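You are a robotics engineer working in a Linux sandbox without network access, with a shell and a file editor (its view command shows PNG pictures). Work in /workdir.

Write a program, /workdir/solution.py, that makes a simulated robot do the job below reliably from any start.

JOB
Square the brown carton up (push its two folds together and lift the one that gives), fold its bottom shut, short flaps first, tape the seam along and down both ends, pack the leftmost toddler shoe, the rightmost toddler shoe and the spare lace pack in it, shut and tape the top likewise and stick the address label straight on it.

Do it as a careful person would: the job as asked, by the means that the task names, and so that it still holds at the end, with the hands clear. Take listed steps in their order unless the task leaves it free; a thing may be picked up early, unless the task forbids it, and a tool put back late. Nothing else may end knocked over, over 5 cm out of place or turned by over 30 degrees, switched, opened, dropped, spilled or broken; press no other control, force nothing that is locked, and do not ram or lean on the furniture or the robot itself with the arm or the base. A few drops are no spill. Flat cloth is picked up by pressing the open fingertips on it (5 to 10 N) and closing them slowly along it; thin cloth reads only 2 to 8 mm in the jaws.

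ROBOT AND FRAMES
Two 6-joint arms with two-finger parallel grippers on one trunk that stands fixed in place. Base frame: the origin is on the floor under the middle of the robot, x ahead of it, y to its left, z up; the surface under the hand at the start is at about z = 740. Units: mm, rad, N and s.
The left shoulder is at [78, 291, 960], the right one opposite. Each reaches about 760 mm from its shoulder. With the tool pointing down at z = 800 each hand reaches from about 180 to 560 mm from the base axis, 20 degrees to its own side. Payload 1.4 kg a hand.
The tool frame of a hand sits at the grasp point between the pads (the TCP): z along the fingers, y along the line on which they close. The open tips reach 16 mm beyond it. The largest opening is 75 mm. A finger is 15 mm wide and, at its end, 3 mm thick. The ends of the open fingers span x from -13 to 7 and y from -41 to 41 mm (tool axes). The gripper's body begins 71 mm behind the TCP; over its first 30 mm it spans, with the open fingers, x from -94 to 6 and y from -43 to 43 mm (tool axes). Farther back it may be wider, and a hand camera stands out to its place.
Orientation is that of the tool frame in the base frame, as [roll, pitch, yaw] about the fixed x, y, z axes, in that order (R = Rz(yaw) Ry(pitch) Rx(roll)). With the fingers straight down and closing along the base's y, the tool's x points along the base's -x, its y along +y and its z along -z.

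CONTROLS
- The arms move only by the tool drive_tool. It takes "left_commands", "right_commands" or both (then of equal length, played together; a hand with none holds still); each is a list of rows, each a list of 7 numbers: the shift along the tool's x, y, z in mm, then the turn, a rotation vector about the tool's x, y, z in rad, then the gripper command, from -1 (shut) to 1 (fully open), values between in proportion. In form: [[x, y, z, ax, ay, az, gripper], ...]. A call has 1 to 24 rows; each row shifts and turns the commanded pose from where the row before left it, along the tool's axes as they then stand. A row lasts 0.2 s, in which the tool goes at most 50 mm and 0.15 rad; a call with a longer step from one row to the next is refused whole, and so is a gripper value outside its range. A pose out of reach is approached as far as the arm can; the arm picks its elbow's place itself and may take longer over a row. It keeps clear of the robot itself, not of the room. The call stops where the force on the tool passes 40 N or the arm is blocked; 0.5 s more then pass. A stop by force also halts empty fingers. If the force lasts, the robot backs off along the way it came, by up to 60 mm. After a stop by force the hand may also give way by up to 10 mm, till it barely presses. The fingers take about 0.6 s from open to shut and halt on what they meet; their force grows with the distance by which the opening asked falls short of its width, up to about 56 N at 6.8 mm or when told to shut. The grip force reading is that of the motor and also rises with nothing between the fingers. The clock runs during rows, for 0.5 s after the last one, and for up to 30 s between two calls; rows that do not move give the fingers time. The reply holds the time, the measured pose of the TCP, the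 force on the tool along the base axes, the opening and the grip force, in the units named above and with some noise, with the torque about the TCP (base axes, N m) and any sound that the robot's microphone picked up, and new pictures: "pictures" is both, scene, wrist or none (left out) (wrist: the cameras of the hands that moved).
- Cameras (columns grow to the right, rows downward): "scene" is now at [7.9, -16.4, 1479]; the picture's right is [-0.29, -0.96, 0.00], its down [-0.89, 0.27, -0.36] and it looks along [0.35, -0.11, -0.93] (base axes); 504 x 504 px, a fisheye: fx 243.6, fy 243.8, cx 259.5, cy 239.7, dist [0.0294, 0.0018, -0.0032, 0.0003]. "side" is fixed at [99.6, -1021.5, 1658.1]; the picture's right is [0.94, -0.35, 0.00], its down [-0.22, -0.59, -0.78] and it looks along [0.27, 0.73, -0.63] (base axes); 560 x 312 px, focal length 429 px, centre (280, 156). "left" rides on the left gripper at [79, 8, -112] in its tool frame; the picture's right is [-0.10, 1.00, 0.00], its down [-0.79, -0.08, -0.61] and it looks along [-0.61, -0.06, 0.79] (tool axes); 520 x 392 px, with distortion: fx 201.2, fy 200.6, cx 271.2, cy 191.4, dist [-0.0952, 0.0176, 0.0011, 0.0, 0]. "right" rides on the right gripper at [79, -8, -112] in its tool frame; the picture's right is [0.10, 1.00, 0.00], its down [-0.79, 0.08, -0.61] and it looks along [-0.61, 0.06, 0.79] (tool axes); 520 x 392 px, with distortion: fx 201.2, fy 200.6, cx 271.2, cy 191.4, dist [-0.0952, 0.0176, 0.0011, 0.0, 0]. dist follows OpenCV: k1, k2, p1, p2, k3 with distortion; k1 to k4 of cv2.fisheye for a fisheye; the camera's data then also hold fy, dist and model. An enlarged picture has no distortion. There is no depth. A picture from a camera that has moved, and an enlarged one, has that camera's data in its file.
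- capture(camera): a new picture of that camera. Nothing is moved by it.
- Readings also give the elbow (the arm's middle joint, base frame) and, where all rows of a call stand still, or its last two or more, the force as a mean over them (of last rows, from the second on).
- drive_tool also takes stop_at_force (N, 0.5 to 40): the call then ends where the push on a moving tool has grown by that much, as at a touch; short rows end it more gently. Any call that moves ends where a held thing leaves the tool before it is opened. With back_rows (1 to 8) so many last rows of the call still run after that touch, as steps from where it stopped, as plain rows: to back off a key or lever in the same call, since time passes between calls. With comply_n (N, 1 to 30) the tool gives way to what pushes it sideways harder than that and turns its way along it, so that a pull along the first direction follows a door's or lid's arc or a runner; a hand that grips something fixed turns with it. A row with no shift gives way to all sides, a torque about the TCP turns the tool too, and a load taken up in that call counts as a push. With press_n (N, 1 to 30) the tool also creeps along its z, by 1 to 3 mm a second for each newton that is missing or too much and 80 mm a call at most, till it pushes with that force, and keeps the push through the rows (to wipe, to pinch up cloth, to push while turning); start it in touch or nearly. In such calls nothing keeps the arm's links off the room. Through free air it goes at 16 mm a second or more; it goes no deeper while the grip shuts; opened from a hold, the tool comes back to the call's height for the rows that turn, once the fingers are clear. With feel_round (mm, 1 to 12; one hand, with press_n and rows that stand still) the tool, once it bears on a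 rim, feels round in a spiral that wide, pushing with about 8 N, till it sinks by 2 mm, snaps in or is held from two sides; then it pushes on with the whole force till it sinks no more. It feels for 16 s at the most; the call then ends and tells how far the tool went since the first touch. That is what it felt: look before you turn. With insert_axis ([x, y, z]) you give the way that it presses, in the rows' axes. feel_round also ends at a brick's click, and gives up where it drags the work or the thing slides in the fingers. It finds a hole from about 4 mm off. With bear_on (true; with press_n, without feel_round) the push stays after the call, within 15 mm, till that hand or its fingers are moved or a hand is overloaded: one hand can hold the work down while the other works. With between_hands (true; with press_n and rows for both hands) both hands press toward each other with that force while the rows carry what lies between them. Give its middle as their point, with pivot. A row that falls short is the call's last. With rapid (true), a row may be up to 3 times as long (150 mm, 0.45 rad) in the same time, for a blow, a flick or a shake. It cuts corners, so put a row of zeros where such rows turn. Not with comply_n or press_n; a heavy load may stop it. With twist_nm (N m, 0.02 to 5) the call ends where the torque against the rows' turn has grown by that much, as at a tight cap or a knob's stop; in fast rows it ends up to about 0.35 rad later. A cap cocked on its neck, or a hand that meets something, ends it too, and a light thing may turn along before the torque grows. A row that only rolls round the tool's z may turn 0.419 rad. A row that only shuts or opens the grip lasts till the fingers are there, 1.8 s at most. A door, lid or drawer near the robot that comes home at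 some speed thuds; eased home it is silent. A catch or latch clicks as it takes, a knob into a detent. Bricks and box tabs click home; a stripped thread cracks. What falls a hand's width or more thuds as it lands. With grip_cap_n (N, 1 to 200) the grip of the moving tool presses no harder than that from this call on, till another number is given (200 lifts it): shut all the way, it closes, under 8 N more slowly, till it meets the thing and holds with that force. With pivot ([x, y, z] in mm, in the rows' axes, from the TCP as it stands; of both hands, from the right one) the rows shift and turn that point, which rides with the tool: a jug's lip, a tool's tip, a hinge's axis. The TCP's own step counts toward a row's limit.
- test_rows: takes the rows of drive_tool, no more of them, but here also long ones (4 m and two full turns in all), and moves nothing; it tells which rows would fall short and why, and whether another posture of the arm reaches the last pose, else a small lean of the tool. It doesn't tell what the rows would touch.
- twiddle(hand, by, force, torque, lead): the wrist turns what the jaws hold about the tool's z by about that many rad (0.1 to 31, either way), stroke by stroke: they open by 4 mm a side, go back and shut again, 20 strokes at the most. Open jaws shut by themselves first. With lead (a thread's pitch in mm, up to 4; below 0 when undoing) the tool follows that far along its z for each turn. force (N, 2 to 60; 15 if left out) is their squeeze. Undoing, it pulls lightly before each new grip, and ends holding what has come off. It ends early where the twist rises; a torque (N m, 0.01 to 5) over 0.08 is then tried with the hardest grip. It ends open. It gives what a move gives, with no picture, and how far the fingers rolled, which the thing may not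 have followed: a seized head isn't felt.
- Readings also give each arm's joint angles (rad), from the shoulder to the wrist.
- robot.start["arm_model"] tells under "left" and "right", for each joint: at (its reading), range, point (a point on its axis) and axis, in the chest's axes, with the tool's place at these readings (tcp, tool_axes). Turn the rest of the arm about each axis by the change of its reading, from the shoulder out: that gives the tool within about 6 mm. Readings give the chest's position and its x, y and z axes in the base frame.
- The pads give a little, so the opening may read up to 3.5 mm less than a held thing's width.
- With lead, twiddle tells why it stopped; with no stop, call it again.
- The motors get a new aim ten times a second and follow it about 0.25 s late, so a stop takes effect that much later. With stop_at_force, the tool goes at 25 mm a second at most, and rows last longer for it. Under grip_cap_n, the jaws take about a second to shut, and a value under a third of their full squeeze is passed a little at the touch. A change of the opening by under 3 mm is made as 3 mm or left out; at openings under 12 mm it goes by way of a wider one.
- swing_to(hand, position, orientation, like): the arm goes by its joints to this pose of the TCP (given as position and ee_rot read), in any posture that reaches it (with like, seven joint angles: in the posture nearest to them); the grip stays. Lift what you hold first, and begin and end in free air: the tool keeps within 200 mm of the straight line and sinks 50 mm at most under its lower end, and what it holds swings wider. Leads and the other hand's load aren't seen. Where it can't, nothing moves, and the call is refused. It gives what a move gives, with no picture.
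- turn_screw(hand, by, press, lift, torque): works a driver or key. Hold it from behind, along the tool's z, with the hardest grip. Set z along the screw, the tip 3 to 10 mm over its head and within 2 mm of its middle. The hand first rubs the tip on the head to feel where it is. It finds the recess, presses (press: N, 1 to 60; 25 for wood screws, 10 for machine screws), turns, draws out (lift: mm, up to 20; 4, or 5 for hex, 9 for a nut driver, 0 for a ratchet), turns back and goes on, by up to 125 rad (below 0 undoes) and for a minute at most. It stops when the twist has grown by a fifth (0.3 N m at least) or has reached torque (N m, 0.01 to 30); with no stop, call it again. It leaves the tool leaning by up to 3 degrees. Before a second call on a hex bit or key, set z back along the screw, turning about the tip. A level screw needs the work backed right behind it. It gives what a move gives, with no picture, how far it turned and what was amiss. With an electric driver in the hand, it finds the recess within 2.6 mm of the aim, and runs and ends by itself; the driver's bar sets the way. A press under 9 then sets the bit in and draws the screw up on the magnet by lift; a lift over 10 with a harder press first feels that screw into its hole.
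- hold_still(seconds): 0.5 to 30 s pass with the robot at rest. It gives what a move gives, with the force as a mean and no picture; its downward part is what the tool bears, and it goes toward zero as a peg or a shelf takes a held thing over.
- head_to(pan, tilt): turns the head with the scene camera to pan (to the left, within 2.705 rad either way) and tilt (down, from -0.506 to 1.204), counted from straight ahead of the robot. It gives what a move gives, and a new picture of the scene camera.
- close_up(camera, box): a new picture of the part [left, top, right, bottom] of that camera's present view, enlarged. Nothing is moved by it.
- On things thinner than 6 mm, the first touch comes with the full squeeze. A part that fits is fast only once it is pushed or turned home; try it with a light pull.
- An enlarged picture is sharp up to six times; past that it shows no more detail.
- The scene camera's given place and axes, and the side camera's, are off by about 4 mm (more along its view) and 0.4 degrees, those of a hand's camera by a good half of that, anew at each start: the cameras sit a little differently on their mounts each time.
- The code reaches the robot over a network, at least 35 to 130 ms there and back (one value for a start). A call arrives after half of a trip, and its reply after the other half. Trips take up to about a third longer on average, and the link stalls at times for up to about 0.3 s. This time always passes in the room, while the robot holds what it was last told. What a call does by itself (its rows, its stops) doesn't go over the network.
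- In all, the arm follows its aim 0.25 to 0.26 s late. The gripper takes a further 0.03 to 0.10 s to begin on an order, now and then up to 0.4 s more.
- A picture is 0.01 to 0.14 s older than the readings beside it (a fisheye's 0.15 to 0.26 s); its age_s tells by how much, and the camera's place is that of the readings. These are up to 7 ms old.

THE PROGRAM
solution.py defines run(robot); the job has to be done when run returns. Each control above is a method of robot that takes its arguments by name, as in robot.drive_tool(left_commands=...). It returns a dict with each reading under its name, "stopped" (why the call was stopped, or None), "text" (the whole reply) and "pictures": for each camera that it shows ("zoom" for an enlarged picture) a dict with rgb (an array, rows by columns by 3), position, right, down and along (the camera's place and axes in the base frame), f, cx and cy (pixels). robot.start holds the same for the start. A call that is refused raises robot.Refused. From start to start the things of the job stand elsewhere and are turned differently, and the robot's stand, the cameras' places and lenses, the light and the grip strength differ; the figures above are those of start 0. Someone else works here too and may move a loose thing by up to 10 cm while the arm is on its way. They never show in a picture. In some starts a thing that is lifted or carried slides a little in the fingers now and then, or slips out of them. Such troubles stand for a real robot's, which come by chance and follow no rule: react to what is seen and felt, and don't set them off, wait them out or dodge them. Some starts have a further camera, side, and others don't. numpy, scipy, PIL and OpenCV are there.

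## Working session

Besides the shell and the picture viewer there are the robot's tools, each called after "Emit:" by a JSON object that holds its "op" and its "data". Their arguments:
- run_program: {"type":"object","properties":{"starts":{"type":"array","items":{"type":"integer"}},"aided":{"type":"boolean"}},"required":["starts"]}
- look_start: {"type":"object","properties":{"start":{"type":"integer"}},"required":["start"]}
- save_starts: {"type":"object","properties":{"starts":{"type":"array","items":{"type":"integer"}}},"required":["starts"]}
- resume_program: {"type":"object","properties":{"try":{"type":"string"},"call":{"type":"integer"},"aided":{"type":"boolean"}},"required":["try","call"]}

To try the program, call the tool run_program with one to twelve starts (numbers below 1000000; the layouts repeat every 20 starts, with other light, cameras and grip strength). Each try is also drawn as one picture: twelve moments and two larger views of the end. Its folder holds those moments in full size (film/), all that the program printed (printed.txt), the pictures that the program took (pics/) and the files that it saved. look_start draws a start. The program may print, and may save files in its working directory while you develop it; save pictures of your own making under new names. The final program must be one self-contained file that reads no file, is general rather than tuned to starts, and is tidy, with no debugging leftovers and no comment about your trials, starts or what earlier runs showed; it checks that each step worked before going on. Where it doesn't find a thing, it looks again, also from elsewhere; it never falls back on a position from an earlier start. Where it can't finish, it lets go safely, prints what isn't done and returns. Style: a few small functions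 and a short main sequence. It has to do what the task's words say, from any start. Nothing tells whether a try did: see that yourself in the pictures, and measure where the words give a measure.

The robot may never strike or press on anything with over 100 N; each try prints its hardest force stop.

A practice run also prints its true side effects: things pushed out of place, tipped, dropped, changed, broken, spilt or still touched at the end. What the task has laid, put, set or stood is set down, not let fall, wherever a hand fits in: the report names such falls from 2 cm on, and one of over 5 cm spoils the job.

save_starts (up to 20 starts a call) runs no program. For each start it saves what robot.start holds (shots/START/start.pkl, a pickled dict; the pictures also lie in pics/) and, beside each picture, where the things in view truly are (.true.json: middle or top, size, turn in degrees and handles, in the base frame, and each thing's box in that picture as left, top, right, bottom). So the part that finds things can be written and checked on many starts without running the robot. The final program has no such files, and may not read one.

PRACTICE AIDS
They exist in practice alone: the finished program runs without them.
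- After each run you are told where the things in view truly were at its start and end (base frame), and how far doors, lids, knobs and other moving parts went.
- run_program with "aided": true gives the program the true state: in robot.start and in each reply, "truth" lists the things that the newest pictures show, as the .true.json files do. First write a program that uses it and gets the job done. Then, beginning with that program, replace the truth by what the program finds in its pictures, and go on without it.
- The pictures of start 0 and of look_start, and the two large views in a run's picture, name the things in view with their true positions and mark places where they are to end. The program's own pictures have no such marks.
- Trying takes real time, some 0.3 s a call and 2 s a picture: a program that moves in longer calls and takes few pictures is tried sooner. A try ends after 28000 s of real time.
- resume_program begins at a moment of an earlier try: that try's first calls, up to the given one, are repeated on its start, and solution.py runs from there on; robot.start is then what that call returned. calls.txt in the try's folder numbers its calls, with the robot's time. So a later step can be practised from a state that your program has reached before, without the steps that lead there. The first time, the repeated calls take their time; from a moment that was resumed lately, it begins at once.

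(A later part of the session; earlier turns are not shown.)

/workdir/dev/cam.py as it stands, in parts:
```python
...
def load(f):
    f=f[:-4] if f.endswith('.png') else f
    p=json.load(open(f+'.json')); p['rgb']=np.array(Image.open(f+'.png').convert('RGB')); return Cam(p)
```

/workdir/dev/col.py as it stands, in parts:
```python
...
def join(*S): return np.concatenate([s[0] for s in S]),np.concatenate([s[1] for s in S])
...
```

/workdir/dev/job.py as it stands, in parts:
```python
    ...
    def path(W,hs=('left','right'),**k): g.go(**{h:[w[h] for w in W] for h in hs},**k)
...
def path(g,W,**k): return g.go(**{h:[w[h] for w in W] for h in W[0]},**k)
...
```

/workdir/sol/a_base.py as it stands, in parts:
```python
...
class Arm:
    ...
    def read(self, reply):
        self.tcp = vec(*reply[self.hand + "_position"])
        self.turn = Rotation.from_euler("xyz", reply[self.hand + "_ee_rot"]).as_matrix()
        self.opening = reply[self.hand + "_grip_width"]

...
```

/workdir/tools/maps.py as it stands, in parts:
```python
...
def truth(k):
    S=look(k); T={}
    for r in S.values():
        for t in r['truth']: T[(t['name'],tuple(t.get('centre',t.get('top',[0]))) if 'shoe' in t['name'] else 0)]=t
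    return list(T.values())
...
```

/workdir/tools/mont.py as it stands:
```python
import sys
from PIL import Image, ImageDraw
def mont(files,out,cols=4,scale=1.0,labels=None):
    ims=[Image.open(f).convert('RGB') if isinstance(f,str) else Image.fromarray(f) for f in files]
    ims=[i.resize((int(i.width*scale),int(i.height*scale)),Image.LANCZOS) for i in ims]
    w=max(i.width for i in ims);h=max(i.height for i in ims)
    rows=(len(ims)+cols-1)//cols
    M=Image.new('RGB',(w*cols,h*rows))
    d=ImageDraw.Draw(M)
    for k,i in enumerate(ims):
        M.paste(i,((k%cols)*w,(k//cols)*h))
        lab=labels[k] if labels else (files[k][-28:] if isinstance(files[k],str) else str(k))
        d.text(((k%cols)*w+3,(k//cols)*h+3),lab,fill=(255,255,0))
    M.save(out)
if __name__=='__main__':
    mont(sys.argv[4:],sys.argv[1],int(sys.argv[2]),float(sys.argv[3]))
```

```bash
cd /workdir; cat dev/plan_flaps.py; cat dev/col.py; cat dev/cam.py; cat dev/rig.py
```

```text
from col import *
from scipy.optimize import differential_evolution as de
import sys
def frame(a): f=np.cross(Z,a); return dict(left=-a,right=a,front=-f,back=f)
def hinge(c,a,n): s=frame(a)[n]; return c+s*(120 if n in('left','right') else 85)+Z*(46.6 if n in('left','right') else 51),s,np.cross(Z,s)
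def orient(s,t,inw,alo,roll):
    "tool z tilted inward by inw, along t by alo; roll 0 = camera outward"
    z=unit(-Z-s*np.tan(np.radians(inw))+t*np.tan(np.radians(alo))); return tool(z,x=s)@Rz(np.radians(roll))
def push_pose(c,a,n,ang,par,r=70,out=0):
    H,s,t=hinge(c,a,n); k=np.radians(ang); R=orient(s,t,*par[:3])
    T=H+t*par[3]+(Z*np.cos(k)-s*np.sin(k))*r+(s*np.cos(k)+Z*np.sin(k))*(6.5+out)
    return T-R@V(-3,0,13),R
def pinch_pose(c,a,n,par,up=0):
    H,s,t=hinge(c,a,n); k=np.radians(par[0]); z=-Z*np.cos(k)+t*np.sin(k); R=tool(z,y=s*par[2]); Q=rot(t,par[3] if len(par)>3 else 0)
    return H+Q@(s*1.75+t*par[1]+Z*(86-14)-z*up),Q@R
def score(h,c,a,n,par,ang,other,angs=(-12,15,45,70,100),verbose=False):
    w=[]
    for A in angs:
        p,R=push_pose(c,a,n,A,par); m=margin(ik(h,p,R))
        S=spheres(h,p,R); F=frame(a)
        gs=[gap(S,flapbox(c,a,F[k],ang[k])) for k in F if k!=n and ang[k]<60]
        own=gap(S,flapbox(c,a,F[n],min(A,92)))
        o=apart(S,other) if other else 99
        w.append((m*100,min(gs+[99]),own*4+30,o*.7))
    if verbose: print(np.array(w).T.round(0))
    return np.min(w)
if __name__=='__main__':
  for cz in (876,795):
    c=V(370,-140,cz); a=head(float(sys.argv[1]))
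    def bestpinch(h,n,lim):
        b=max(((margin(ik(h,*pinch_pose(c,a,n,(al,of,sg),45))),al,of,sg) for al in(-45,-30,30,45) for of in lim for sg in(1,-1))); print('pinch',h,n,b); return spheres(h,*pinch_pose(c,a,n,b[1:]),o=4)
    ang=dict(left=0,right=0,front=0,back=0)
    for h,n,oth in(('left','left',bestpinch('right','right',(0,))),('right','right',bestpinch('left','back',(40,))),('right','front',bestpinch('left','back',(40,))),('left','back',None)):
        r=de(lambda x:-min(score(h,c,a,n,x,ang,oth),30)+.01*abs(x[3])+.01*abs(x[0]-30)+.01*abs(x[1]),[(0,55),(-50,50),(-180,180),(-45,45)],maxiter=25,popsize=10,seed=1,polish=False,tol=1e-4)
        print(cz,h,n,r.x.round(0),round(-r.fun,1)); score(h,c,a,n,r.x,ang,oth,verbose=True); ang[n]=85
from rig import *
def balls(o=0):
    B=[]
    for z,x,r in((13,-3,3),(5,2,4),(5,-12,4),(-10,0,6),(-10,-25,6),(-30,-3,9),(-30,-25,9),(-30,-43,9),(-55,-7,13),(-55,-35,13),(-55,-62,13)):
        B+=[(x,s*min(o/2+r*.7,43-r),z,r) for s in(1,-1)]
    B+=[(x,y,-86,15) for x in(-9,-32,-56,-79) for y in(-28,0,28)]
    B+=[(x,y,z,6) for x in(0,-44,-88) for y in(-38,38) for z in(-77,-96)]
    B+=[(-44,0,-125,32),(-44,0,-166,38),(79,0,-114,22),(45,0,-120,8),(15,0,-125,8)]
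    return np.array(B,float)
def spheres(h,p,R,o=0,arm=True):
    B=balls(o); P=p+B[:,:3]@R.T; r=B[:,3]; q=ik(h,p,R)
    if arm and q is not None:
        J=fk(h,q,True)[2]; t=np.linspace(0,1,6)[:,None]
        P=np.r_[P,J[1]+(J[2]-J[1])*t,J[2]+(J[3]-J[2])*t,[(J[3]+J[4])/2]]; r=np.r_[r,[42]*6,[40]*6,35]
    return P,r
def gap(S,box):
    c,A,half=box; d=np.abs((S[0]-c)@A)-half
    return float((np.linalg.norm(np.maximum(d,0),axis=1)+np.minimum(d.max(1),0)-S[1]).min())
def apart(S,T): return float((np.linalg.norm(S[0][:,None]-T[0],axis=2)-S[1][:,None]-T[1]).min())
def flapbox(c,a,side,ang):
    "flap on top of a standing carton with wall centre c; side: outward unit vector"
    short=abs(side@a)>.7; H=c+side*(120 if short else 85)+Z*(46.6 if short else 51); k=np.radians(ang)
    d=Z*np.cos(k)-side*np.sin(k); n=side*np.cos(k)+Z*np.sin(k)
    return H+d*43+n*1.75,np.c_[d,n,np.cross(d,n)],V(43,1.75,82 if short else 118)
def wallbox(c,a,side):
    short=abs(side@a)>.7
    return c+side*(121.75 if short else 86.75),np.c_[Z,side,np.cross(Z,side)],V(46.6 if short else 51,1.75,88 if short else 123)
PLATE=(V(45,0,835),np.eye(3),V(115,430,25))
def gun_spheres(roller,G):
    B=np.array([(x,-17.5,0,14) for x in range(-145,-20,25)]+[(35+30*np.cos(t),10+30*np.sin(t),0,30) for t in np.arange(6)*1.047]+[(100,-35,0,26),(141,-50,15,12),(141,-50,-15,12)],float)
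    return roller+(B[:,:3]-V(141,-50,0))@G.T,B[:,3]
def join(*S): return np.concatenate([s[0] for s in S]),np.concatenate([s[1] for s in S])
MAST=(np.array([(-35,0,z) for z in range(860,1450,40)],float),np.full(15,20.))
import numpy as np, cv2, json
from PIL import Image
class Cam:
    def __init__(s,p):
        s.rgb=p['rgb']; s.pos=np.array(p['position'],float)
        U,_,V=np.linalg.svd(np.c_[p['right'],p['down'],p['along']]); s.R=U@V
        s.f=np.array([p['f'],p.get('fy',p['f'])]); s.c=np.array([p['cx'],p['cy']]); s.model=p.get('model'); s.dist=np.array(p.get('dist',[0,0,0,0,0]),float)
    def project(s,P):
        Q=(np.asarray(P,float)-s.pos)@s.R
        if s.model=='fisheye':
            r=np.hypot(Q[...,0],Q[...,1])+1e-9; t=np.arctan2(r,Q[...,2]); k=s.dist; t2=t*t
            d=t*(1+t2*(k[0]+t2*(k[1]+t2*(k[2]+t2*k[3]))))
            return Q[...,:2]*(d/r)[...,None]*s.f+s.c
        z=np.maximum(Q[...,2],1e-3); x=Q[...,0]/z;y=Q[...,1]/z; r2=x*x+y*y;k=s.dist
        g=1+r2*(k[0]+r2*(k[1]+r2*k[4]))
        return np.stack([x*g+2*k[2]*x*y+k[3]*(r2+2*x*x),y*g+k[2]*(r2+2*y*y)+2*k[3]*x*y],-1)*s.f+s.c
    def ray(s,uv):
        uv=np.asarray(uv,float); n=((uv-s.c)/s.f).reshape(-1,1,2)
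        if s.model=='fisheye':
            d=np.linalg.norm(n[:,0],axis=1)+1e-12;t=d.copy();k=s.dist
            for _ in range(8): t2=t*t; t=d/(1+t2*(k[0]+t2*(k[1]+t2*(k[2]+t2*k[3]))))
            v=np.c_[n[:,0]*(np.sin(t)/d)[:,None],np.cos(t)]
        else:
            m=cv2.undistortPointsIter(n,np.eye(3),s.dist,None,None,(3,30,1e-9))[:,0]; v=np.c_[m,np.ones(len(m))]; v/=np.linalg.norm(v,axis=1)[:,None]
        return (v@s.R.T).reshape(uv.shape[:-1]+(3,))
    def onz(s,uv,z):
        d=s.ray(uv); return s.pos+d*((z-s.pos[2])/d[...,2])[...,None]
    def top(s,z,x0,x1,y0,y1,res=2.):
        X,Y=np.meshgrid(np.arange(x1,x0,-res),np.arange(y1,y0,-res),indexing='ij')
        uv=s.project(np.stack([X,Y,np.full_like(X,z)],-1)).astype(np.float32)
        return cv2.remap(s.rgb,uv[...,0],uv[...,1],cv2.INTER_CUBIC)
def load(f):
    f=f[:-4] if f.endswith('.png') else f
    p=json.load(open(f+'.json')); p['rgb']=np.array(Image.open(f+'.png').convert('RGB')); return Cam(p)
import numpy as np, time, json
from scipy.spatial.transform import Rotation as Rot
np.set_printoptions(precision=2,suppress=True,linewidth=200)
Z=np.array([0,0,1.])
def unit(v): v=np.asarray(v,float); return v/np.linalg.norm(v)
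def V(*a): return np.array(a,float)
def rot(axis,deg): return Rot.from_rotvec(unit(axis)*np.radians(deg)).as_matrix()
def tool(z,x=None,y=None):
    z=unit(z)
    if x is None: x=np.cross(y,z)
    x=unit(np.asarray(x,float)-z*np.dot(x,z)); return np.c_[x,np.cross(z,x),z]
def eul(R): return Rot.from_matrix(R).as_euler('xyz').tolist()
def rv(R): return Rot.from_matrix(R).as_rotvec()
def head(deg): return V(np.cos(np.radians(deg)),np.sin(np.radians(deg)),0)
from kin import *
class Rig:
    def __init__(s,robot):
        s.robot=robot; s.r=robot.start; s.truth=robot.start.get('truth')
        s.aim={h:s.pose(h) for h in('left','right')}
        s.jaw={h:(1. if s.r[h+'_grip_width']>70 else -1. if s.r[h+'_finger_force']>3 or s.r[h+'_grip_width']<3 else s.r[h+'_grip_width']/37.5-1) for h in('left','right')}
        if s.r['time']>0: s.recall()
    def recall(s):
        import glob
        for f in sorted(glob.glob('/workdir/runs/*/log.jsonl'))[::-1]:
            best=None
            for l in open(f):
                e=json.loads(l)
                if e['time']<=s.r['time']+.05: best=e
            if best and s.r['time']-best['time']<12 and all(np.linalg.norm(V(*best[h+'_position'])-s.pose(h)[0])<4 for h in s.aim):
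                s.aim={h:(np.array(a[0]),np.array(a[1])) for h,a in best['aim'].items()}; s.jaw=best.get('jaw',s.jaw); s.memo=best.get('memo',{}); s.log(); return
        print('NO RECALL')
    memo={}
    def pose(s,h): return np.array(s.r[h+'_position']),Rot.from_euler('xyz',s.r[h+'_ee_rot']).as_matrix()
    def call(s,name,**k):
        r=getattr(s.robot,name)(**k)
        if 'left_position' in r: s.r=r
        if 'truth' in r: s.truth=r['truth']
        if name!='drive_tool': s.log()
        return r
    def swing(s,h,p,R,like=None):
        k={} if like is None else {'like':list(like)}
        r=s.call('swing_to',hand=h,position=list(map(float,p)),orientation=eul(R),**k); s.aim[h]=(np.array(p,float),R); s.log(); return r
    def go(s,step=30,turn=.14,hold=0,**k):
        """left=/right= list of (p,R[,jaw]) waypoints, equal length"""
        W={h:k.pop(h) for h in('left','right') if h in k}
        W={h:(w if isinstance(w,list) else [w]) for h,w in W.items()}
        n=max(len(w) for w in W.values()); rows={h:[] for h in W}; aims={h:[] for h in W}
        cur={h:s.aim[h] for h in W}; jaw=dict(s.jaw)
        for i in range(n):
            T={}
            for h,w in W.items():
                t=w[min(i,len(w)-1)]
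                T[h]=(cur[h][0] if t[0] is None else np.array(t[0],float),cur[h][1] if t[1] is None else t[1])
                if len(t)>2: jaw[h]=float(t[2])
            m=max(1,*[int(np.ceil(max(np.linalg.norm(T[h][0]-cur[h][0])/step,np.linalg.norm(rv(cur[h][1].T@T[h][1]))/turn)-1e-6)) for h in W])
            for h in W:
                p,R=cur[h]; dp=(T[h][0]-p)/m; w=rv(R.T@T[h][1])/m; dR=Rot.from_rotvec(w).as_matrix()
                for j in range(m):
                    rows[h].append([*map(float,R.T@dp),*map(float,w),jaw[h]]); p=p+dp; R=R@dR; aims[h].append((p,R))
                cur[h]=T[h]
        for h in W:
            rows[h]+=[[0,0,0,0,0,0,jaw[h]]]*hold; aims[h]+=[cur[h]]*hold
        for h in W:
            m=[margin(ik(h,*x)) for x in aims[h]]; i=int(np.argmin(m))
            if m[i]<0: print('   TIGHT',h,i,'of',len(m),ik(h,*aims[h][i]))
        N=len(next(iter(rows.values()))); k.setdefault('pictures','none')
        for a in range(0,N,24):
            r=s.call('drive_tool',**{h+'_commands':rows[h][a:a+24] for h in W},**k)
            for h in W: s.jaw[h]=rows[h][a:a+24][-1][6]; s.aim[h]=aims[h][a:a+24][-1]
            extra=[l for l in r['text'].split('\n') if l and not any(l.startswith(x) for x in('time','left_','right_','chest','head pan','left joints','right joints'))]
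            if extra and not r['stopped']: print('   !',extra)
            if 'out of reach' in r['text']: s.resync(W,r)
            if r['stopped'] or 'press_n' in k or 'comply_n' in k:
                for h in W: s.aim[h]=s.pose(h)
            s.log()
            if r['stopped']: print('   STOP',r['stopped'][:90]); break
        return r
    def resync(s,W,r):
        for h in W:
            if h+' hand out of reach' in r['text']: s.aim[h]=s.pose(h)
    def q(s,h): return np.array(s.r[h+'_joint angles'])[[0,1,3,4,5,6]]
    def log(s):
        with open('log.jsonl','a') as f: f.write(json.dumps({'jaw':s.jaw,'memo':s.memo,'aim':{h:[a[0].tolist(),a[1].tolist()] for h,a in s.aim.items()},**{k:v for k,v in s.r.items() if k not in('pictures','text')}},default=str)+'\n')
    def travel(s,**k):
        W={h:k.pop(h) for h in('left','right') if h in k}; Q={h:(near(h,*s.aim[h],slack=0),near(h,*w[:2])) for h,w in W.items()}
        for h in W:
            if margin(Q[h][1])<0: raise ValueError(('unreachable',h,W[h],Q[h][1]))
        n=int(max(np.abs(b-a).max() for a,b in Q.values())/.05)+1
        def ok(n): return all(np.linalg.norm(fk(h,a+(b-a)*(i+1)/n)[0]-fk(h,a+(b-a)*i/n)[0])<39 and np.linalg.norm(rv(fk(h,a+(b-a)*(i+1)/n)[1].T@fk(h,a+(b-a)*i/n)[1]))<.139 for h,(a,b) in Q.items() for i in range(n))
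        n=next(m for m in range(1,200) if ok(m))
        return s.go(**{h:[fk(h,a+(b-a)*(i+1)/n)+tuple(W[h][2:]) for i in range(n)] for h,(a,b) in Q.items()},step=40,**k)
    def grip(s,h,g,n=3,**k): return s.go(**{h:(None,None,g)},hold=n,**k)
    def by(s,h,d,**k): return s.go(**{h:(s.aim[h][0]+d,None)},**k)
    def show(s,tag='',hs=('left','right')):
        r=s.r
        print('%.1f %s'%(r['time'],tag),*['| %s %s e%s F%s w%.1f'%(h[0],np.round(s.pose(h)[0]).astype(int),np.round(s.pose(h)[0]-s.aim[h][0]).astype(int),np.round(r[h+'_ft_force']).astype(int),r[h+'_grip_width']) for h in hs])
    def T(s,name): return [t for t in s.truth if t['name']==name]
    def angles(s):
        print('    ',' '.join('%s=%.0f'%(''.join(w[0] for w in t['name'].split()[2:]),t['now']) for t in sorted(s.truth,key=lambda t:t['name']) if 'now' in t and 'carton' in t['name']),[(t.get('top',t.get('centre')),t['yaw'],t.get('tilt')) for t in s.truth if t['name'] in('brown carton inside','brown carton')])
    def pic(s,cam='side',box=None):
        r=s.call('capture',camera=cam) if box is None else s.call('close_up',camera=cam,box=list(map(int,box)))
        return list(r['pictures'].values())[0]
    def zoom(s,cam,P,half):
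        from cam import Cam
        c=Cam(s.robot.start['pictures'][cam]) if cam=='side' and 'side' in s.robot.start['pictures'] else Cam(s.pic(cam))
        u,v=c.project(np.array(P,float)); H,W=c.rgb.shape[:2]; a=half;b=half*H/W
        u=np.clip(u,a,W-a);v=np.clip(v,b,H-b)
        return s.pic(cam,[u-a,v-b,u+a,v+b])

    dq={}
    def track(s,W,cap=8,gain=.8,reset=False,**k):
        """W: list of {hand:(p,R,jaw,F)}; one call; then learns a joint offset worth at most cap newtons"""
        if reset: s.dq={}
        def cmd(h,p,R,jaw,F=None):
            q=near(h,p,R)
            return fk(h,np.clip(q+s.dq.get(h,0)+(0 if F is None else F/KP if len(F)==6 else jac(h,q)[:3].T@F/KP),np.maximum(LO+.01,[-9,-9,.3,-9,-9,-9]),HI-.01))+(jaw,)
        r=s.go(**{h:[cmd(h,*w[h]) for w in W] for h in W[0]},**k)
        for h,w in W[-1].items():
            lim=cap*V(.4,.4,.35,.25,.18,.06)/KP
            s.dq[h]=np.clip(s.dq.get(h,0)+gain*(near(h,*w[:2])-s.q(h)),-lim,lim)
        s.err={h:s.pose(h)[0]-w[0] for h,w in W[-1].items()}
        return r
```

```bash
cd /workdir; cat dev/plan5.py; cat tools/maps.py; cat tools/pv.py; python - <<'E'
import pickle
d=pickle.load(open('looks/3.pkl','rb'))
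print(d.keys())
for t in d['park']['truth']: print(t)
print(d['park'].keys()); print(d['park']['pictures']['scene'].keys())
E
```

```text
from plan4 import *
import itertools
NEED=np.full(64,30.); NEED[55:60]=(40,45,65,65,55)
def far(c,a,gam,par):
    L=hold(c,a,*par); m=margin(ik('left',*L))*200
    if m<0: return -99
    SL=spheres('left',*L); SL=(SL[0],SL[1]+NEED); w=[m]
    for x,z,al in((-100,66,45),(-135,60,40),(-137,5,40),(-137,5,64)):
        P=c+a*x+Z*z; R=gun_tool(P,-a,al,gam); SR=spheres('right',*R,22); SG=gun_spheres(P,gun_R(-a,al))
        w+=[apart(SL,SR),(apart(SL,SG)+30)*1.5,apart(SR,MAST)-35,margin(ik('right',*R))*200]
    return min(w)
def first(c,a,gam): return min(margin(ik('right',*gun_tool(c+a*x+Z*z,-a,al,gam))) for x,z,al in((165,5,85),(140,64,85)))*200
if __name__=='__main__':
  for gam in(30,10):
    for psi in(-55,-45,-35,-25):
        print('gam',gam,'psi',psi); a=head(psi)
        for cx in(460,420,380,340):
            row=[]
            for cy in(-60,-100,-140,-180,-220,-260,-300):
                c=V(cx,cy,876); b=max(far(c,a,gam,(x,64,az,t,-30)) for x in(-95,-60) for az in(-75,-55,-35) for t in(45,60))
                row.append('%4d/%-4d'%(b,first(c,a,gam)))
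            print(cx,*row)
import sys,pickle; sys.path.insert(0,'/workdir/dev')
import numpy as np,cv2
from cam import Cam
from PIL import Image
def look(k): return pickle.load(open(f'/workdir/looks/{k}.pkl','rb'))
def truth(k):
    S=look(k); T={}
    for r in S.values():
        for t in r['truth']: T[(t['name'],tuple(t.get('centre',t.get('top',[0]))) if 'shoe' in t['name'] else 0)]=t
    return list(T.values())
if __name__=='__main__':
    res=3.6; x0,x1,y0,y1=-80,880,-760,500; ims=[]
    for k in range(20):
        im=Cam(look(k)['park']['pictures']['scene']).top(742,x0,x1,y0,y1,res).copy(); im=(255*(im/255)**.7).astype('uint8')
        P=lambda p:(int((y1-p[1])/res),int((x1-p[0])/res))
        def rect(c,yaw,s,col):
            a=np.radians(yaw); ex=np.array([np.cos(a),np.sin(a)]); ey=np.array([-ex[1],ex[0]]); c=np.array(c[:2])
            cv2.polylines(im,[np.array([P(c+ex*i*s[0]/2+ey*j*s[1]/2) for i,j in((1,1),(1,-1),(-1,-1),(-1,1))])],True,col)
        for t in truth(k):
            if 'brown' not in t['name']: rect(t['centre'],t['yaw'],t['size'],(0,255,0))
        rect((45,0),0,(230,860),(0,0,255)); rect((355,-160),-55,(247,177),(255,0,0)); rect((400,-200),-35,(247,177),(255,255,0))
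        cv2.putText(im,str(k),(4,16),0,.6,(255,0,0),2); ims.append(im)
    Image.fromarray(np.vstack([np.hstack(ims[i:i+5]) for i in range(0,20,5)])).save('v/a.png')
# pv.py [run-prefix|last] cols scale [slice a:b:c] [pattern]
import sys,glob,os
sys.path.insert(0,'/workdir/tools')
from mont import mont
if os.path.exists('/workdir/v/a.png'): os.remove('/workdir/v/a.png')
run=sys.argv[1]
d=sorted(glob.glob('/workdir/runs/*'))[-1] if run=='last' else sorted(glob.glob('/workdir/runs/'+run+'*'))[-1]
pat=sys.argv[5] if len(sys.argv)>5 else 'pics/*'
fs=[f for f in sorted(glob.glob(d+'/'+pat+'.png')) if '/000_' not in f]
if len(sys.argv)>4:
    a=sys.argv[4]
    if ':' in a: fs=fs[slice(*[int(x) if x else None for x in a.split(':')])]
    else: fs=[fs[int(i)] for i in a.split(',')]
print(d,len(fs))
mont(fs,'/workdir/v/a.png',int(sys.argv[2]),float(sys.argv[3]),[os.path.basename(f)[:-4] for f in fs])

from PIL import Image
Image.open('/workdir/v/a.png').convert('RGB').point(lambda v:int(255*(v/255)**.65)).save('/workdir/v/a.png')
dict_keys(['start', 'park', 'zl', 'zr', 'zg', 'right'])
{'name': 'brown carton', 'centre': [405.0, -44.0, 742.0], 'size': [240.0, 101.0, 4.0], 'yaw': -102.0, 'tilt': 0, 'foot_top_z': [740.0, 743.0]}
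{'name': 'toddler shoe', 'centre': [570.0, 231.0, 771.0], 'size': [54.0, 143.0, 63.0], 'yaw': -128.0, 'tilt': 0, 'foot_top_z': [740.0, 803.0]}
{'name': 'brown carton inside', 'top': [362.0, -34.0, 828.0], 'size': [228.0, 158.0], 'yaw': -102.0}
{'name': 'toddler shoe', 'centre': [501.0, 129.0, 771.0], 'size': [54.0, 143.0, 63.0], 'yaw': -113.0, 'tilt': 0, 'foot_top_z': [740.0, 803.0]}
{'name': 'spare lace pack', 'centre': [434.0, 261.0, 754.0], 'size': [75.0, 45.0, 28.0], 'yaw': -31.0, 'tilt': 0, 'foot_top_z': [740.0, 768.0]}
{'name': 'address label', 'centre': [673.0, 30.0, 815.0], 'size': [76.0, 114.0, 0.0], 'yaw': -102.0, 'tilt': 0, 'foot_top_z': [814.0, 816.0]}
{'name': 'brown carton right bottom flap', 'centre': [274.0, -225.0, 745.0], 'handles': [[246.0, -191.0, 744.0]], 'moves': 'turns', 'axis': [0.21, 0.98, -0.03], 'pivot': [317.0, -234.0, 745.0], 'now': -0.0, 'shut_open': [90.0, 0.0]}
{'name': 'brown carton back bottom flap', 'centre': [278.0, -190.0, 752.0], 'handles': [[236.0, -221.0, 752.0]], 'moves': 'turns', 'axis': [-0.21, -0.98, 0.0], 'pivot': [320.0, -199.0, 752.0], 'now': 0.0, 'shut_open': [90.0, 0.0]}
{'name': 'red tape gun', 'centre': [242.0, -484.0, 769.0], 'size': [307.0, 125.0, 58.0], 'yaw': 49.0, 'tilt': 0, 'foot_top_z': [740.0, 798.0], 'handles': [[194.0, -566.0, 769.0]]}
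{'name': 'brown carton right wall', 'centre': [362.0, -244.0, 745.0], 'moves': 'turns', 'axis': [-0.98, 0.21, 0.0], 'pivot': [380.0, -161.0, 743.0], 'now': 2.0, 'shut_open': [90.0, 0.0]}
{'name': 'brown carton back wall', 'centre': [370.0, -210.0, 752.0], 'moves': 'turns', 'axis': [-0.98, 0.21, 0.0], 'pivot': [344.0, -327.0, 750.0], 'now': 178.0, 'shut_open': [90.0, 0.0]}
{'name': 'brown carton back top flap', 'centre': [461.0, -229.0, 752.0], 'handles': [[495.0, -237.0, 752.0]], 'moves': 'turns', 'axis': [0.21, 0.98, 0.0], 'pivot': [419.0, -220.0, 752.0], 'now': 0.0, 'shut_open': [90.0, 0.0]}
{'name': 'brown carton front bottom flap', 'centre': [313.0, -24.0, 742.0], 'handles': [[288.0, 21.0, 742.0]], 'moves': 'turns', 'axis': [0.21, 0.98, 0.0], 'pivot': [356.0, -33.0, 742.0], 'now': 0.0, 'shut_open': [90.0, 0.0]}
{'name': 'brown carton left bottom flap', 'centre': [325.0, 10.0, 749.0], 'handles': [[285.0, -10.0, 750.0]], 'moves': 'turns', 'axis': [-0.21, -0.98, 0.03], 'pivot': [367.0, 1.0, 749.0], 'now': 0.0, 'shut_open': [90.0, 0.0]}
{'name': 'brown carton left wall', 'centre': [413.0, -9.0, 749.0], 'moves': 'turns', 'axis': [-0.98, 0.21, 0.0], 'pivot': [395.0, -92.0, 750.0], 'now': 2.0, 'shut_open': [90.0, 0.0]}
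dict_keys(['stopped', 'text', 'time', 'left_position', 'left_ee_rot', 'left_ft_force', 'left_ft_torque', 'left_grip_width', 'left_finger_force', 'left_joint angles', 'left_elbow', 'right_position', 'right_ee_rot', 'right_ft_force', 'right_ft_torque', 'right_grip_width', 'right_finger_force', 'right_joint angles', 'right_elbow', 'chest position', 'chest axes', 'head pan, tilt', 'truth', 'pictures'])
dict_keys(['position', 'right', 'down', 'along', 'f', 'cx', 'cy', 'fy', 'dist', 'model', 'age_s', 'rgb'])
```

```bash
cd /workdir; python tools/maps.py; cat dev/plan4.py | head -30
```

```text
from job import *
from scipy.optimize import differential_evolution as de
GRASP[:]=(-58,-17.5,-10)
def hold(c,a,x,y,az,tilt,roll):
    f=np.cross(Z,a); d=-Z*np.cos(np.radians(tilt))+np.sin(np.radians(tilt))*(a*np.cos(np.radians(az))+f*np.sin(np.radians(az)))
    R=tool(d,x=-Z)@Rz(np.radians(roll)); return c+a*x+f*y+Z*56-R@V(0,0,15),R
def ev(c,a,par,v=False):
    L=hold(c,a,*par); SL=spheres('left',*L); w=[]
    for x,z,al in((20,66,78),(-40,66,60),(-100,66,42),(-135,60,40),(-137,0,40),(-137,0,64),(-165,90,64)):
        P=c+a*x+Z*z; R=gun_tool(P,-a,al,30); SR=spheres('right',*R,22); SG=gun_spheres(P,gun_R(-a,al))
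        w.append((apart((SL[0][-13:],SL[1][-13:]),SR)-65,apart(SL,SR)-40,apart(SL,SG),apart(SR,MAST),margin(ik('right',*R))*100))
    w=np.array(w); m=margin(ik('left',*L))*100; own=gap(SL,(c,np.c_[a,np.cross(Z,a),Z],V(123,88,54)))
    if v: print(w.T.round(),round(m),round(own))
    return min(w[:,0].min(),w[:,1].min(),w[:,2].min()*1.7,m*1.5,own*10+80)
if __name__=='__main__':
    for c,a in((V(393.5,-131,876),head(-58.5)),(V(355,-160,876),head(-55)),(V(372,-115,876),head(-55)),(V(355,-160,794),head(-55))):
        ev(c,a,(-95,62,-45,49,0),True)
    C=[(V(355,-160,876),head(-55)),(V(372,-115,876),head(-55)),(V(355,-160,794),head(-55))]
    r=de(lambda x:-min(ev(c,a,(x[0],64,*x[1:])) for c,a in C),[(-100,40),(-110,0),(20,65),(-120,120)],maxiter=15,popsize=8,seed=1,polish=False); print(r.x.round(),r.fun)
    for c,a in C: ev(c,a,(r.x[0],64,*r.x[1:]),True)
```

View /workdir/v/a.png

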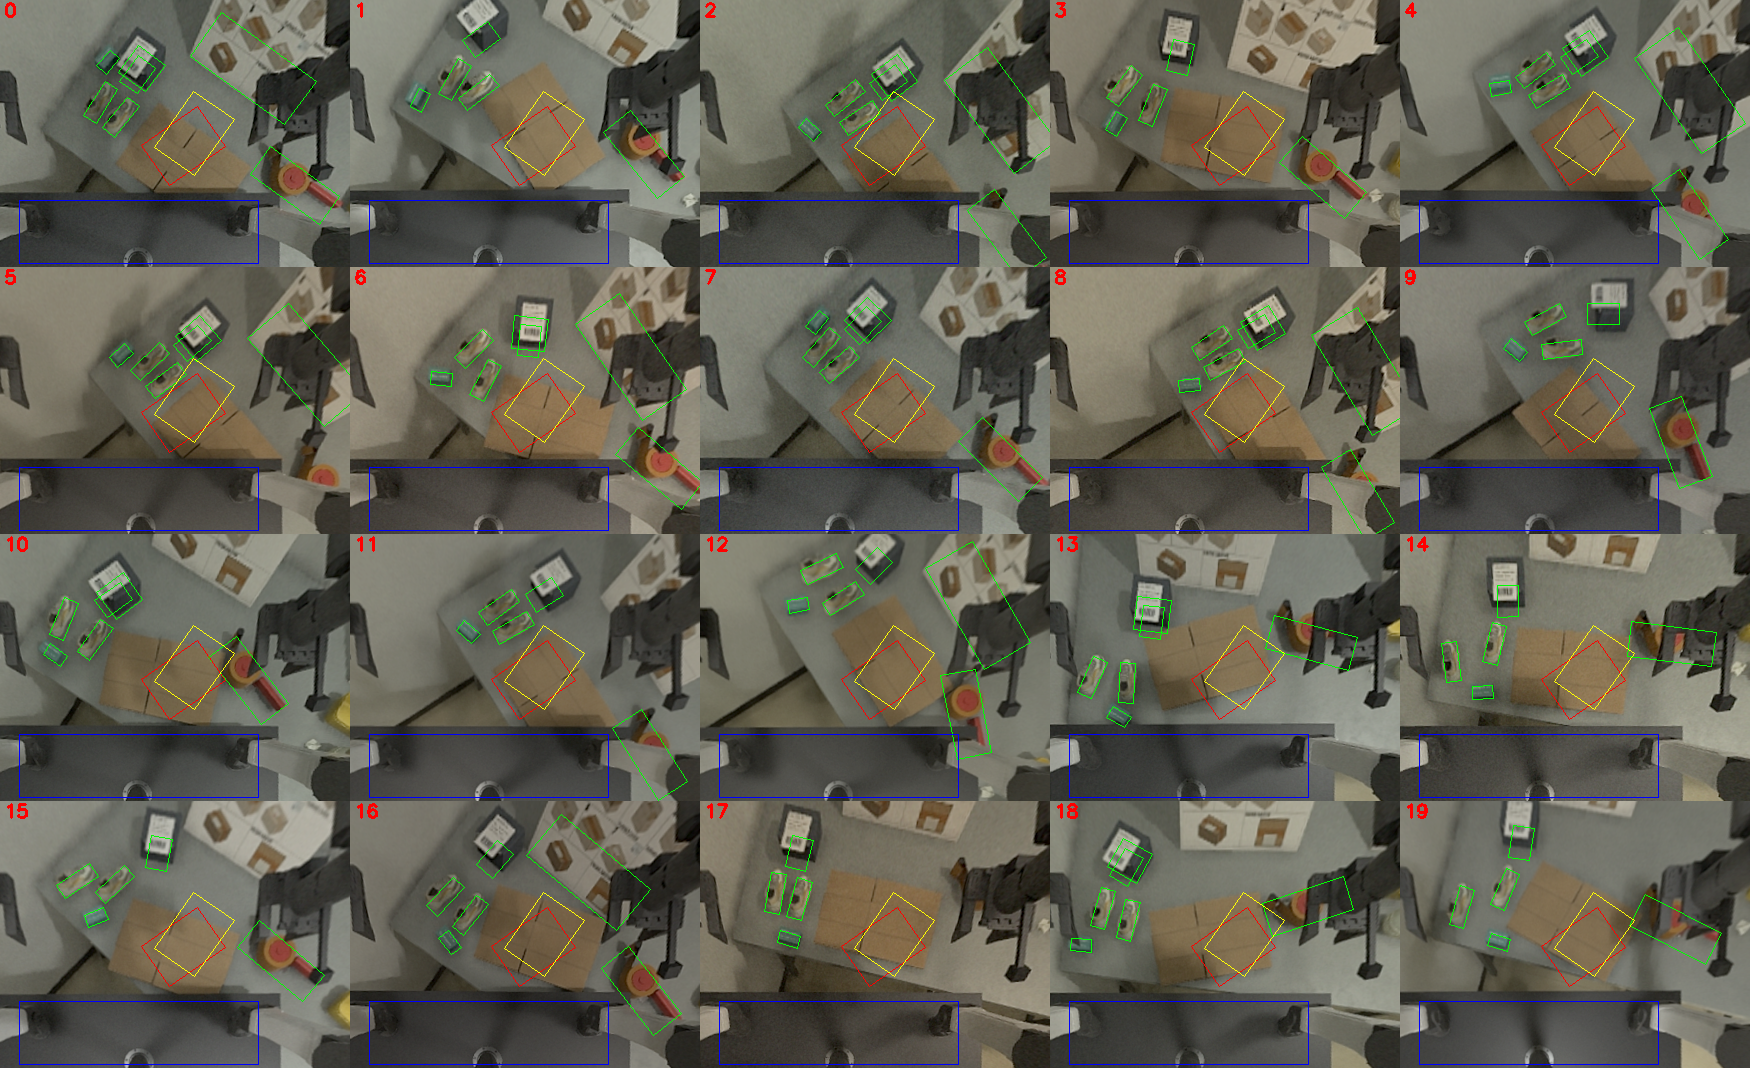

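```bash
cd /workdir; python - <<'E'
import sys; sys.path.insert(0,'tools')
from maps import *
for k in range(20):
    T=truth(k); g=lambda n:[t for t in T if t['name']==n]
    w=g('brown carton')[0]; y=g('brown carton inside')[0]['yaw']; a=np.array([np.cos(np.radians(y)),np.sin(np.radians(y))]); c=np.array(w['centre'][:2])+85*a
    f=lambda t:'(%d,%d,%d)'%(*t['centre'][:2],t['yaw'])
    print(k,'flat (%d,%d,%d)'%(*c,y),'shoes',*map(f,g('toddler shoe')),'pack',*map(f,g('spare lace pack')),'label',*map(f,g('address label')),'gun',*map(f,g('red tape gun')))
print({t['name']:t['size'] for k in range(20) for t in truth(k) if 'brown' not in t['name']})
E
tail -3 runs/048*/calls.txt; ls runs | tail -3; ls runs/043*
```

```text
0 flat (283,-160,-126) shoes (511,138,-123) (458,65,-129) pack (656,110,-42) label (611,4,-126) gun (212,-561,54)
047_start3
048_start17
048_start3
calls.txt
film
film.png
log.jsonl
pics
printed.txt
solution.pyTraceback (most recent call last):
  File "<stdin>", line 5, in <module>
IndexError: list index out of range
tail: option used in invalid context -- 3
```

```bash
cd /workdir; cat > tools/layouts.py <<'E'
import sys,json,glob; sys.path.insert(0,'/workdir/tools')
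from maps import *
def layout(k):
    T=truth(k)
    for f in glob.glob(f'/workdir/shots/{k}/pics/*.true.json'):
        d=json.load(open(f)); d=d if isinstance(d,list) else d.get('things',d.get('truth'))
        T+=[t for t in d if t['name'] not in[x['name'] for x in T]]
    g=lambda n:[t for t in T if t['name']==n]
    w=g('brown carton')[0]; y=w['yaw']; a=np.array([np.cos(np.radians(y)),np.sin(np.radians(y))])
    if a[1]>0: a=-a; y-=180
    c=np.array(w['centre'][:2])+85*a; f=lambda t:(*t['centre'][:2],t['yaw'])
    return dict(flat=[(*c,y)],shoes=sorted(map(f,g('toddler shoe')),key=lambda s:np.array(s[:2])@a),pack=list(map(f,g('spare lace pack'))),label=list(map(f,g('address label'))),gun=list(map(f,g('red tape gun'))),
      other=[(t['name'],f(t),t['size'],t.get('foot_top_z')) for t in T if 'size' in t and 'centre' in t and not any(n in t['name'] for n in('brown','shoe','lace','address','gun'))])
if __name__=='__main__':
    L=[layout(k) for k in range(20)]; pickle.dump(L,open('/workdir/looks/layouts.pkl','wb'))
    for k,l in enumerate(L): print(k,*[n+' '+' '.join('(%d,%d,%d)'%p for p in v) for n,v in l.items() if n!='other'])
    print(L[0]['other']); print(L[16]['other'])
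E
python tools/layouts.py; tail -n3 runs/048_start3/calls.txt
```

```text
88 114.1 s drive_tool
89 115.2 s drive_tool
90 116.4 s drive_toolTraceback (most recent call last):
  File "/workdir/tools/layouts.py", line 15, in <module>
    L=[layout(k) for k in range(20)]; pickle.dump(L,open('/workdir/looks/layouts.pkl','wb'))
       ~~~~~~^^^
  File "/workdir/tools/layouts.py", line 9, in layout
    w=g('brown carton')[0]; y=w['yaw']; a=np.array([np.cos(np.radians(y)),np.sin(np.radians(y))])
      ~~~~~~~~~~~~~~~~~^^^
IndexError: list index out of range
```

```bash
cd /workdir; python - <<'E'
import re
s=open('tools/layouts.py').read()
s=s.replace("""    w=g('brown carton')[0]; y=w['yaw']; a=np.array([np.cos(np.radians(y)),np.sin(np.radians(y))])
    if a[1]>0: a=-a; y-=180
    c=np.array(w['centre'][:2])+85*a; f""","""    w=(g('brown carton right wall')+g('brown carton left wall'))[0]; y=g('brown carton inside')[0]['yaw']; a=np.array([np.cos(np.radians(y)),np.sin(np.radians(y))])
    c=np.array(w['centre'][:2])+(-120 if 'right' in w['name'] else 120)*a; f""")
open('tools/layouts.py','w').write(s)
E
python tools/layouts.py
```

```text
0 flat (283,-161,-126) shoes (511,138,-123) (458,65,-129) pack (656,110,-42) label (611,4,-126) gun (212,-561,54)
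1 flat (402,-198,-148) shoes (593,121,-120) (548,36,-142) pack (519,246,-28) label (738,28,-142) gun (324,-558,39)
2 flat (222,-242,-143) shoes (526,-23,-140) (455,-77,-146) pack (412,104,46) label (584,-180,-143) gun (37,-604,37)
3 flat (386,-126,-102) shoes (570,231,-128) (501,129,-113) pack (434,261,-31) label (673,30,-102) gun (242,-484,49)
4 flat (310,-191,-145) shoes (625,13,-142) (551,-38,-148) pack (563,138,-80) label (675,-147,-145) gun (107,-543,35)
5 flat (248,-276,-139) shoes (539,-40,-136) (471,-98,-142) pack (561,63,-48) label (605,-194,-139) gun 
6 flat (305,-214,-107) shoes (585,53,-135) (472,11,-118) pack (477,171,84) label (614,-145,-96) gun (155,-615,50)
7 flat (319,-196,-135) shoes (590,62,-132) (527,-2,-138) pack (679,78,140) label (669,-86,-135) gun (187,-582,45)
8 flat (280,-267,-149) shoes (606,-82,-146) (529,-128,-152) pack (454,-3,-85) label (647,-244,-149) gun (59,-609,31)
9 flat (284,-134,-142) shoes (691,-25,-150) (583,-84,-173) pack (580,84,-132) label (711,-232,-180) gun (248,-510,21)
10 flat (357,-88,-102) shoes (574,270,-112) (498,157,-126) pack (444,300,-126) label (642,90,-144) gun (353,-396,38)
11 flat (296,-233,-147) shoes (616,-38,-144) (541,-87,-150) pack (526,75,-131) label (661,-199,-147) gun (84,-580,33)
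12 flat (426,-199,-149) shoes (754,61,-154) (647,-16,-147) pack (623,146,-81) label (765,-127,-135) gun (231,-458,11)
13 flat (418,-58,-75) shoes (363,347,-113) (344,223,-93) pack (221,252,59) label (562,134,-97) gun (488,-441,75)
14 flat (386,-109,-96) shoes (419,314,-83) (484,159,-104) pack (309,202,-87) label (638,111,-89) gun (483,-478,83)
15 flat (336,-125,-110) shoes (592,221,-146) (578,85,-137) pack (460,154,-67) label (691,-72,-101) gun (303,-511,50)
16 flat (373,-184,-109) shoes (535,156,-134) (468,67,-128) pack (369,140,39) label (669,-21,-131) gun (196,-548,38)
17 flat (449,-133,-103) shoes (548,229,-100) (527,142,-106) pack (382,179,-106) label (692,143,-103) gun 
18 flat (383,-72,-80) shoes (492,310,-106) (450,218,-104) pack (360,388,-94) label (642,225,-120) gun (500,-429,108)
19 flat (437,-128,-120) shoes (498,277,-106) (561,121,-113) pack (371,143,-107) label (729,63,-98) gun (417,-491,63)
[('label feeder', (633.0, -11.0, -126.0), [120.0, 118.0, 75.0], [740.0, 815.0]), ('carton leaflet', (632.0, -411.0, -126.0), [420.0, 193.0, 265.0], [740.0, 1005.0])]
[('carton leaflet', (621.0, -360.0, -130.0), [420.0, 193.0, 265.0], [740.0, 1005.0])]
```

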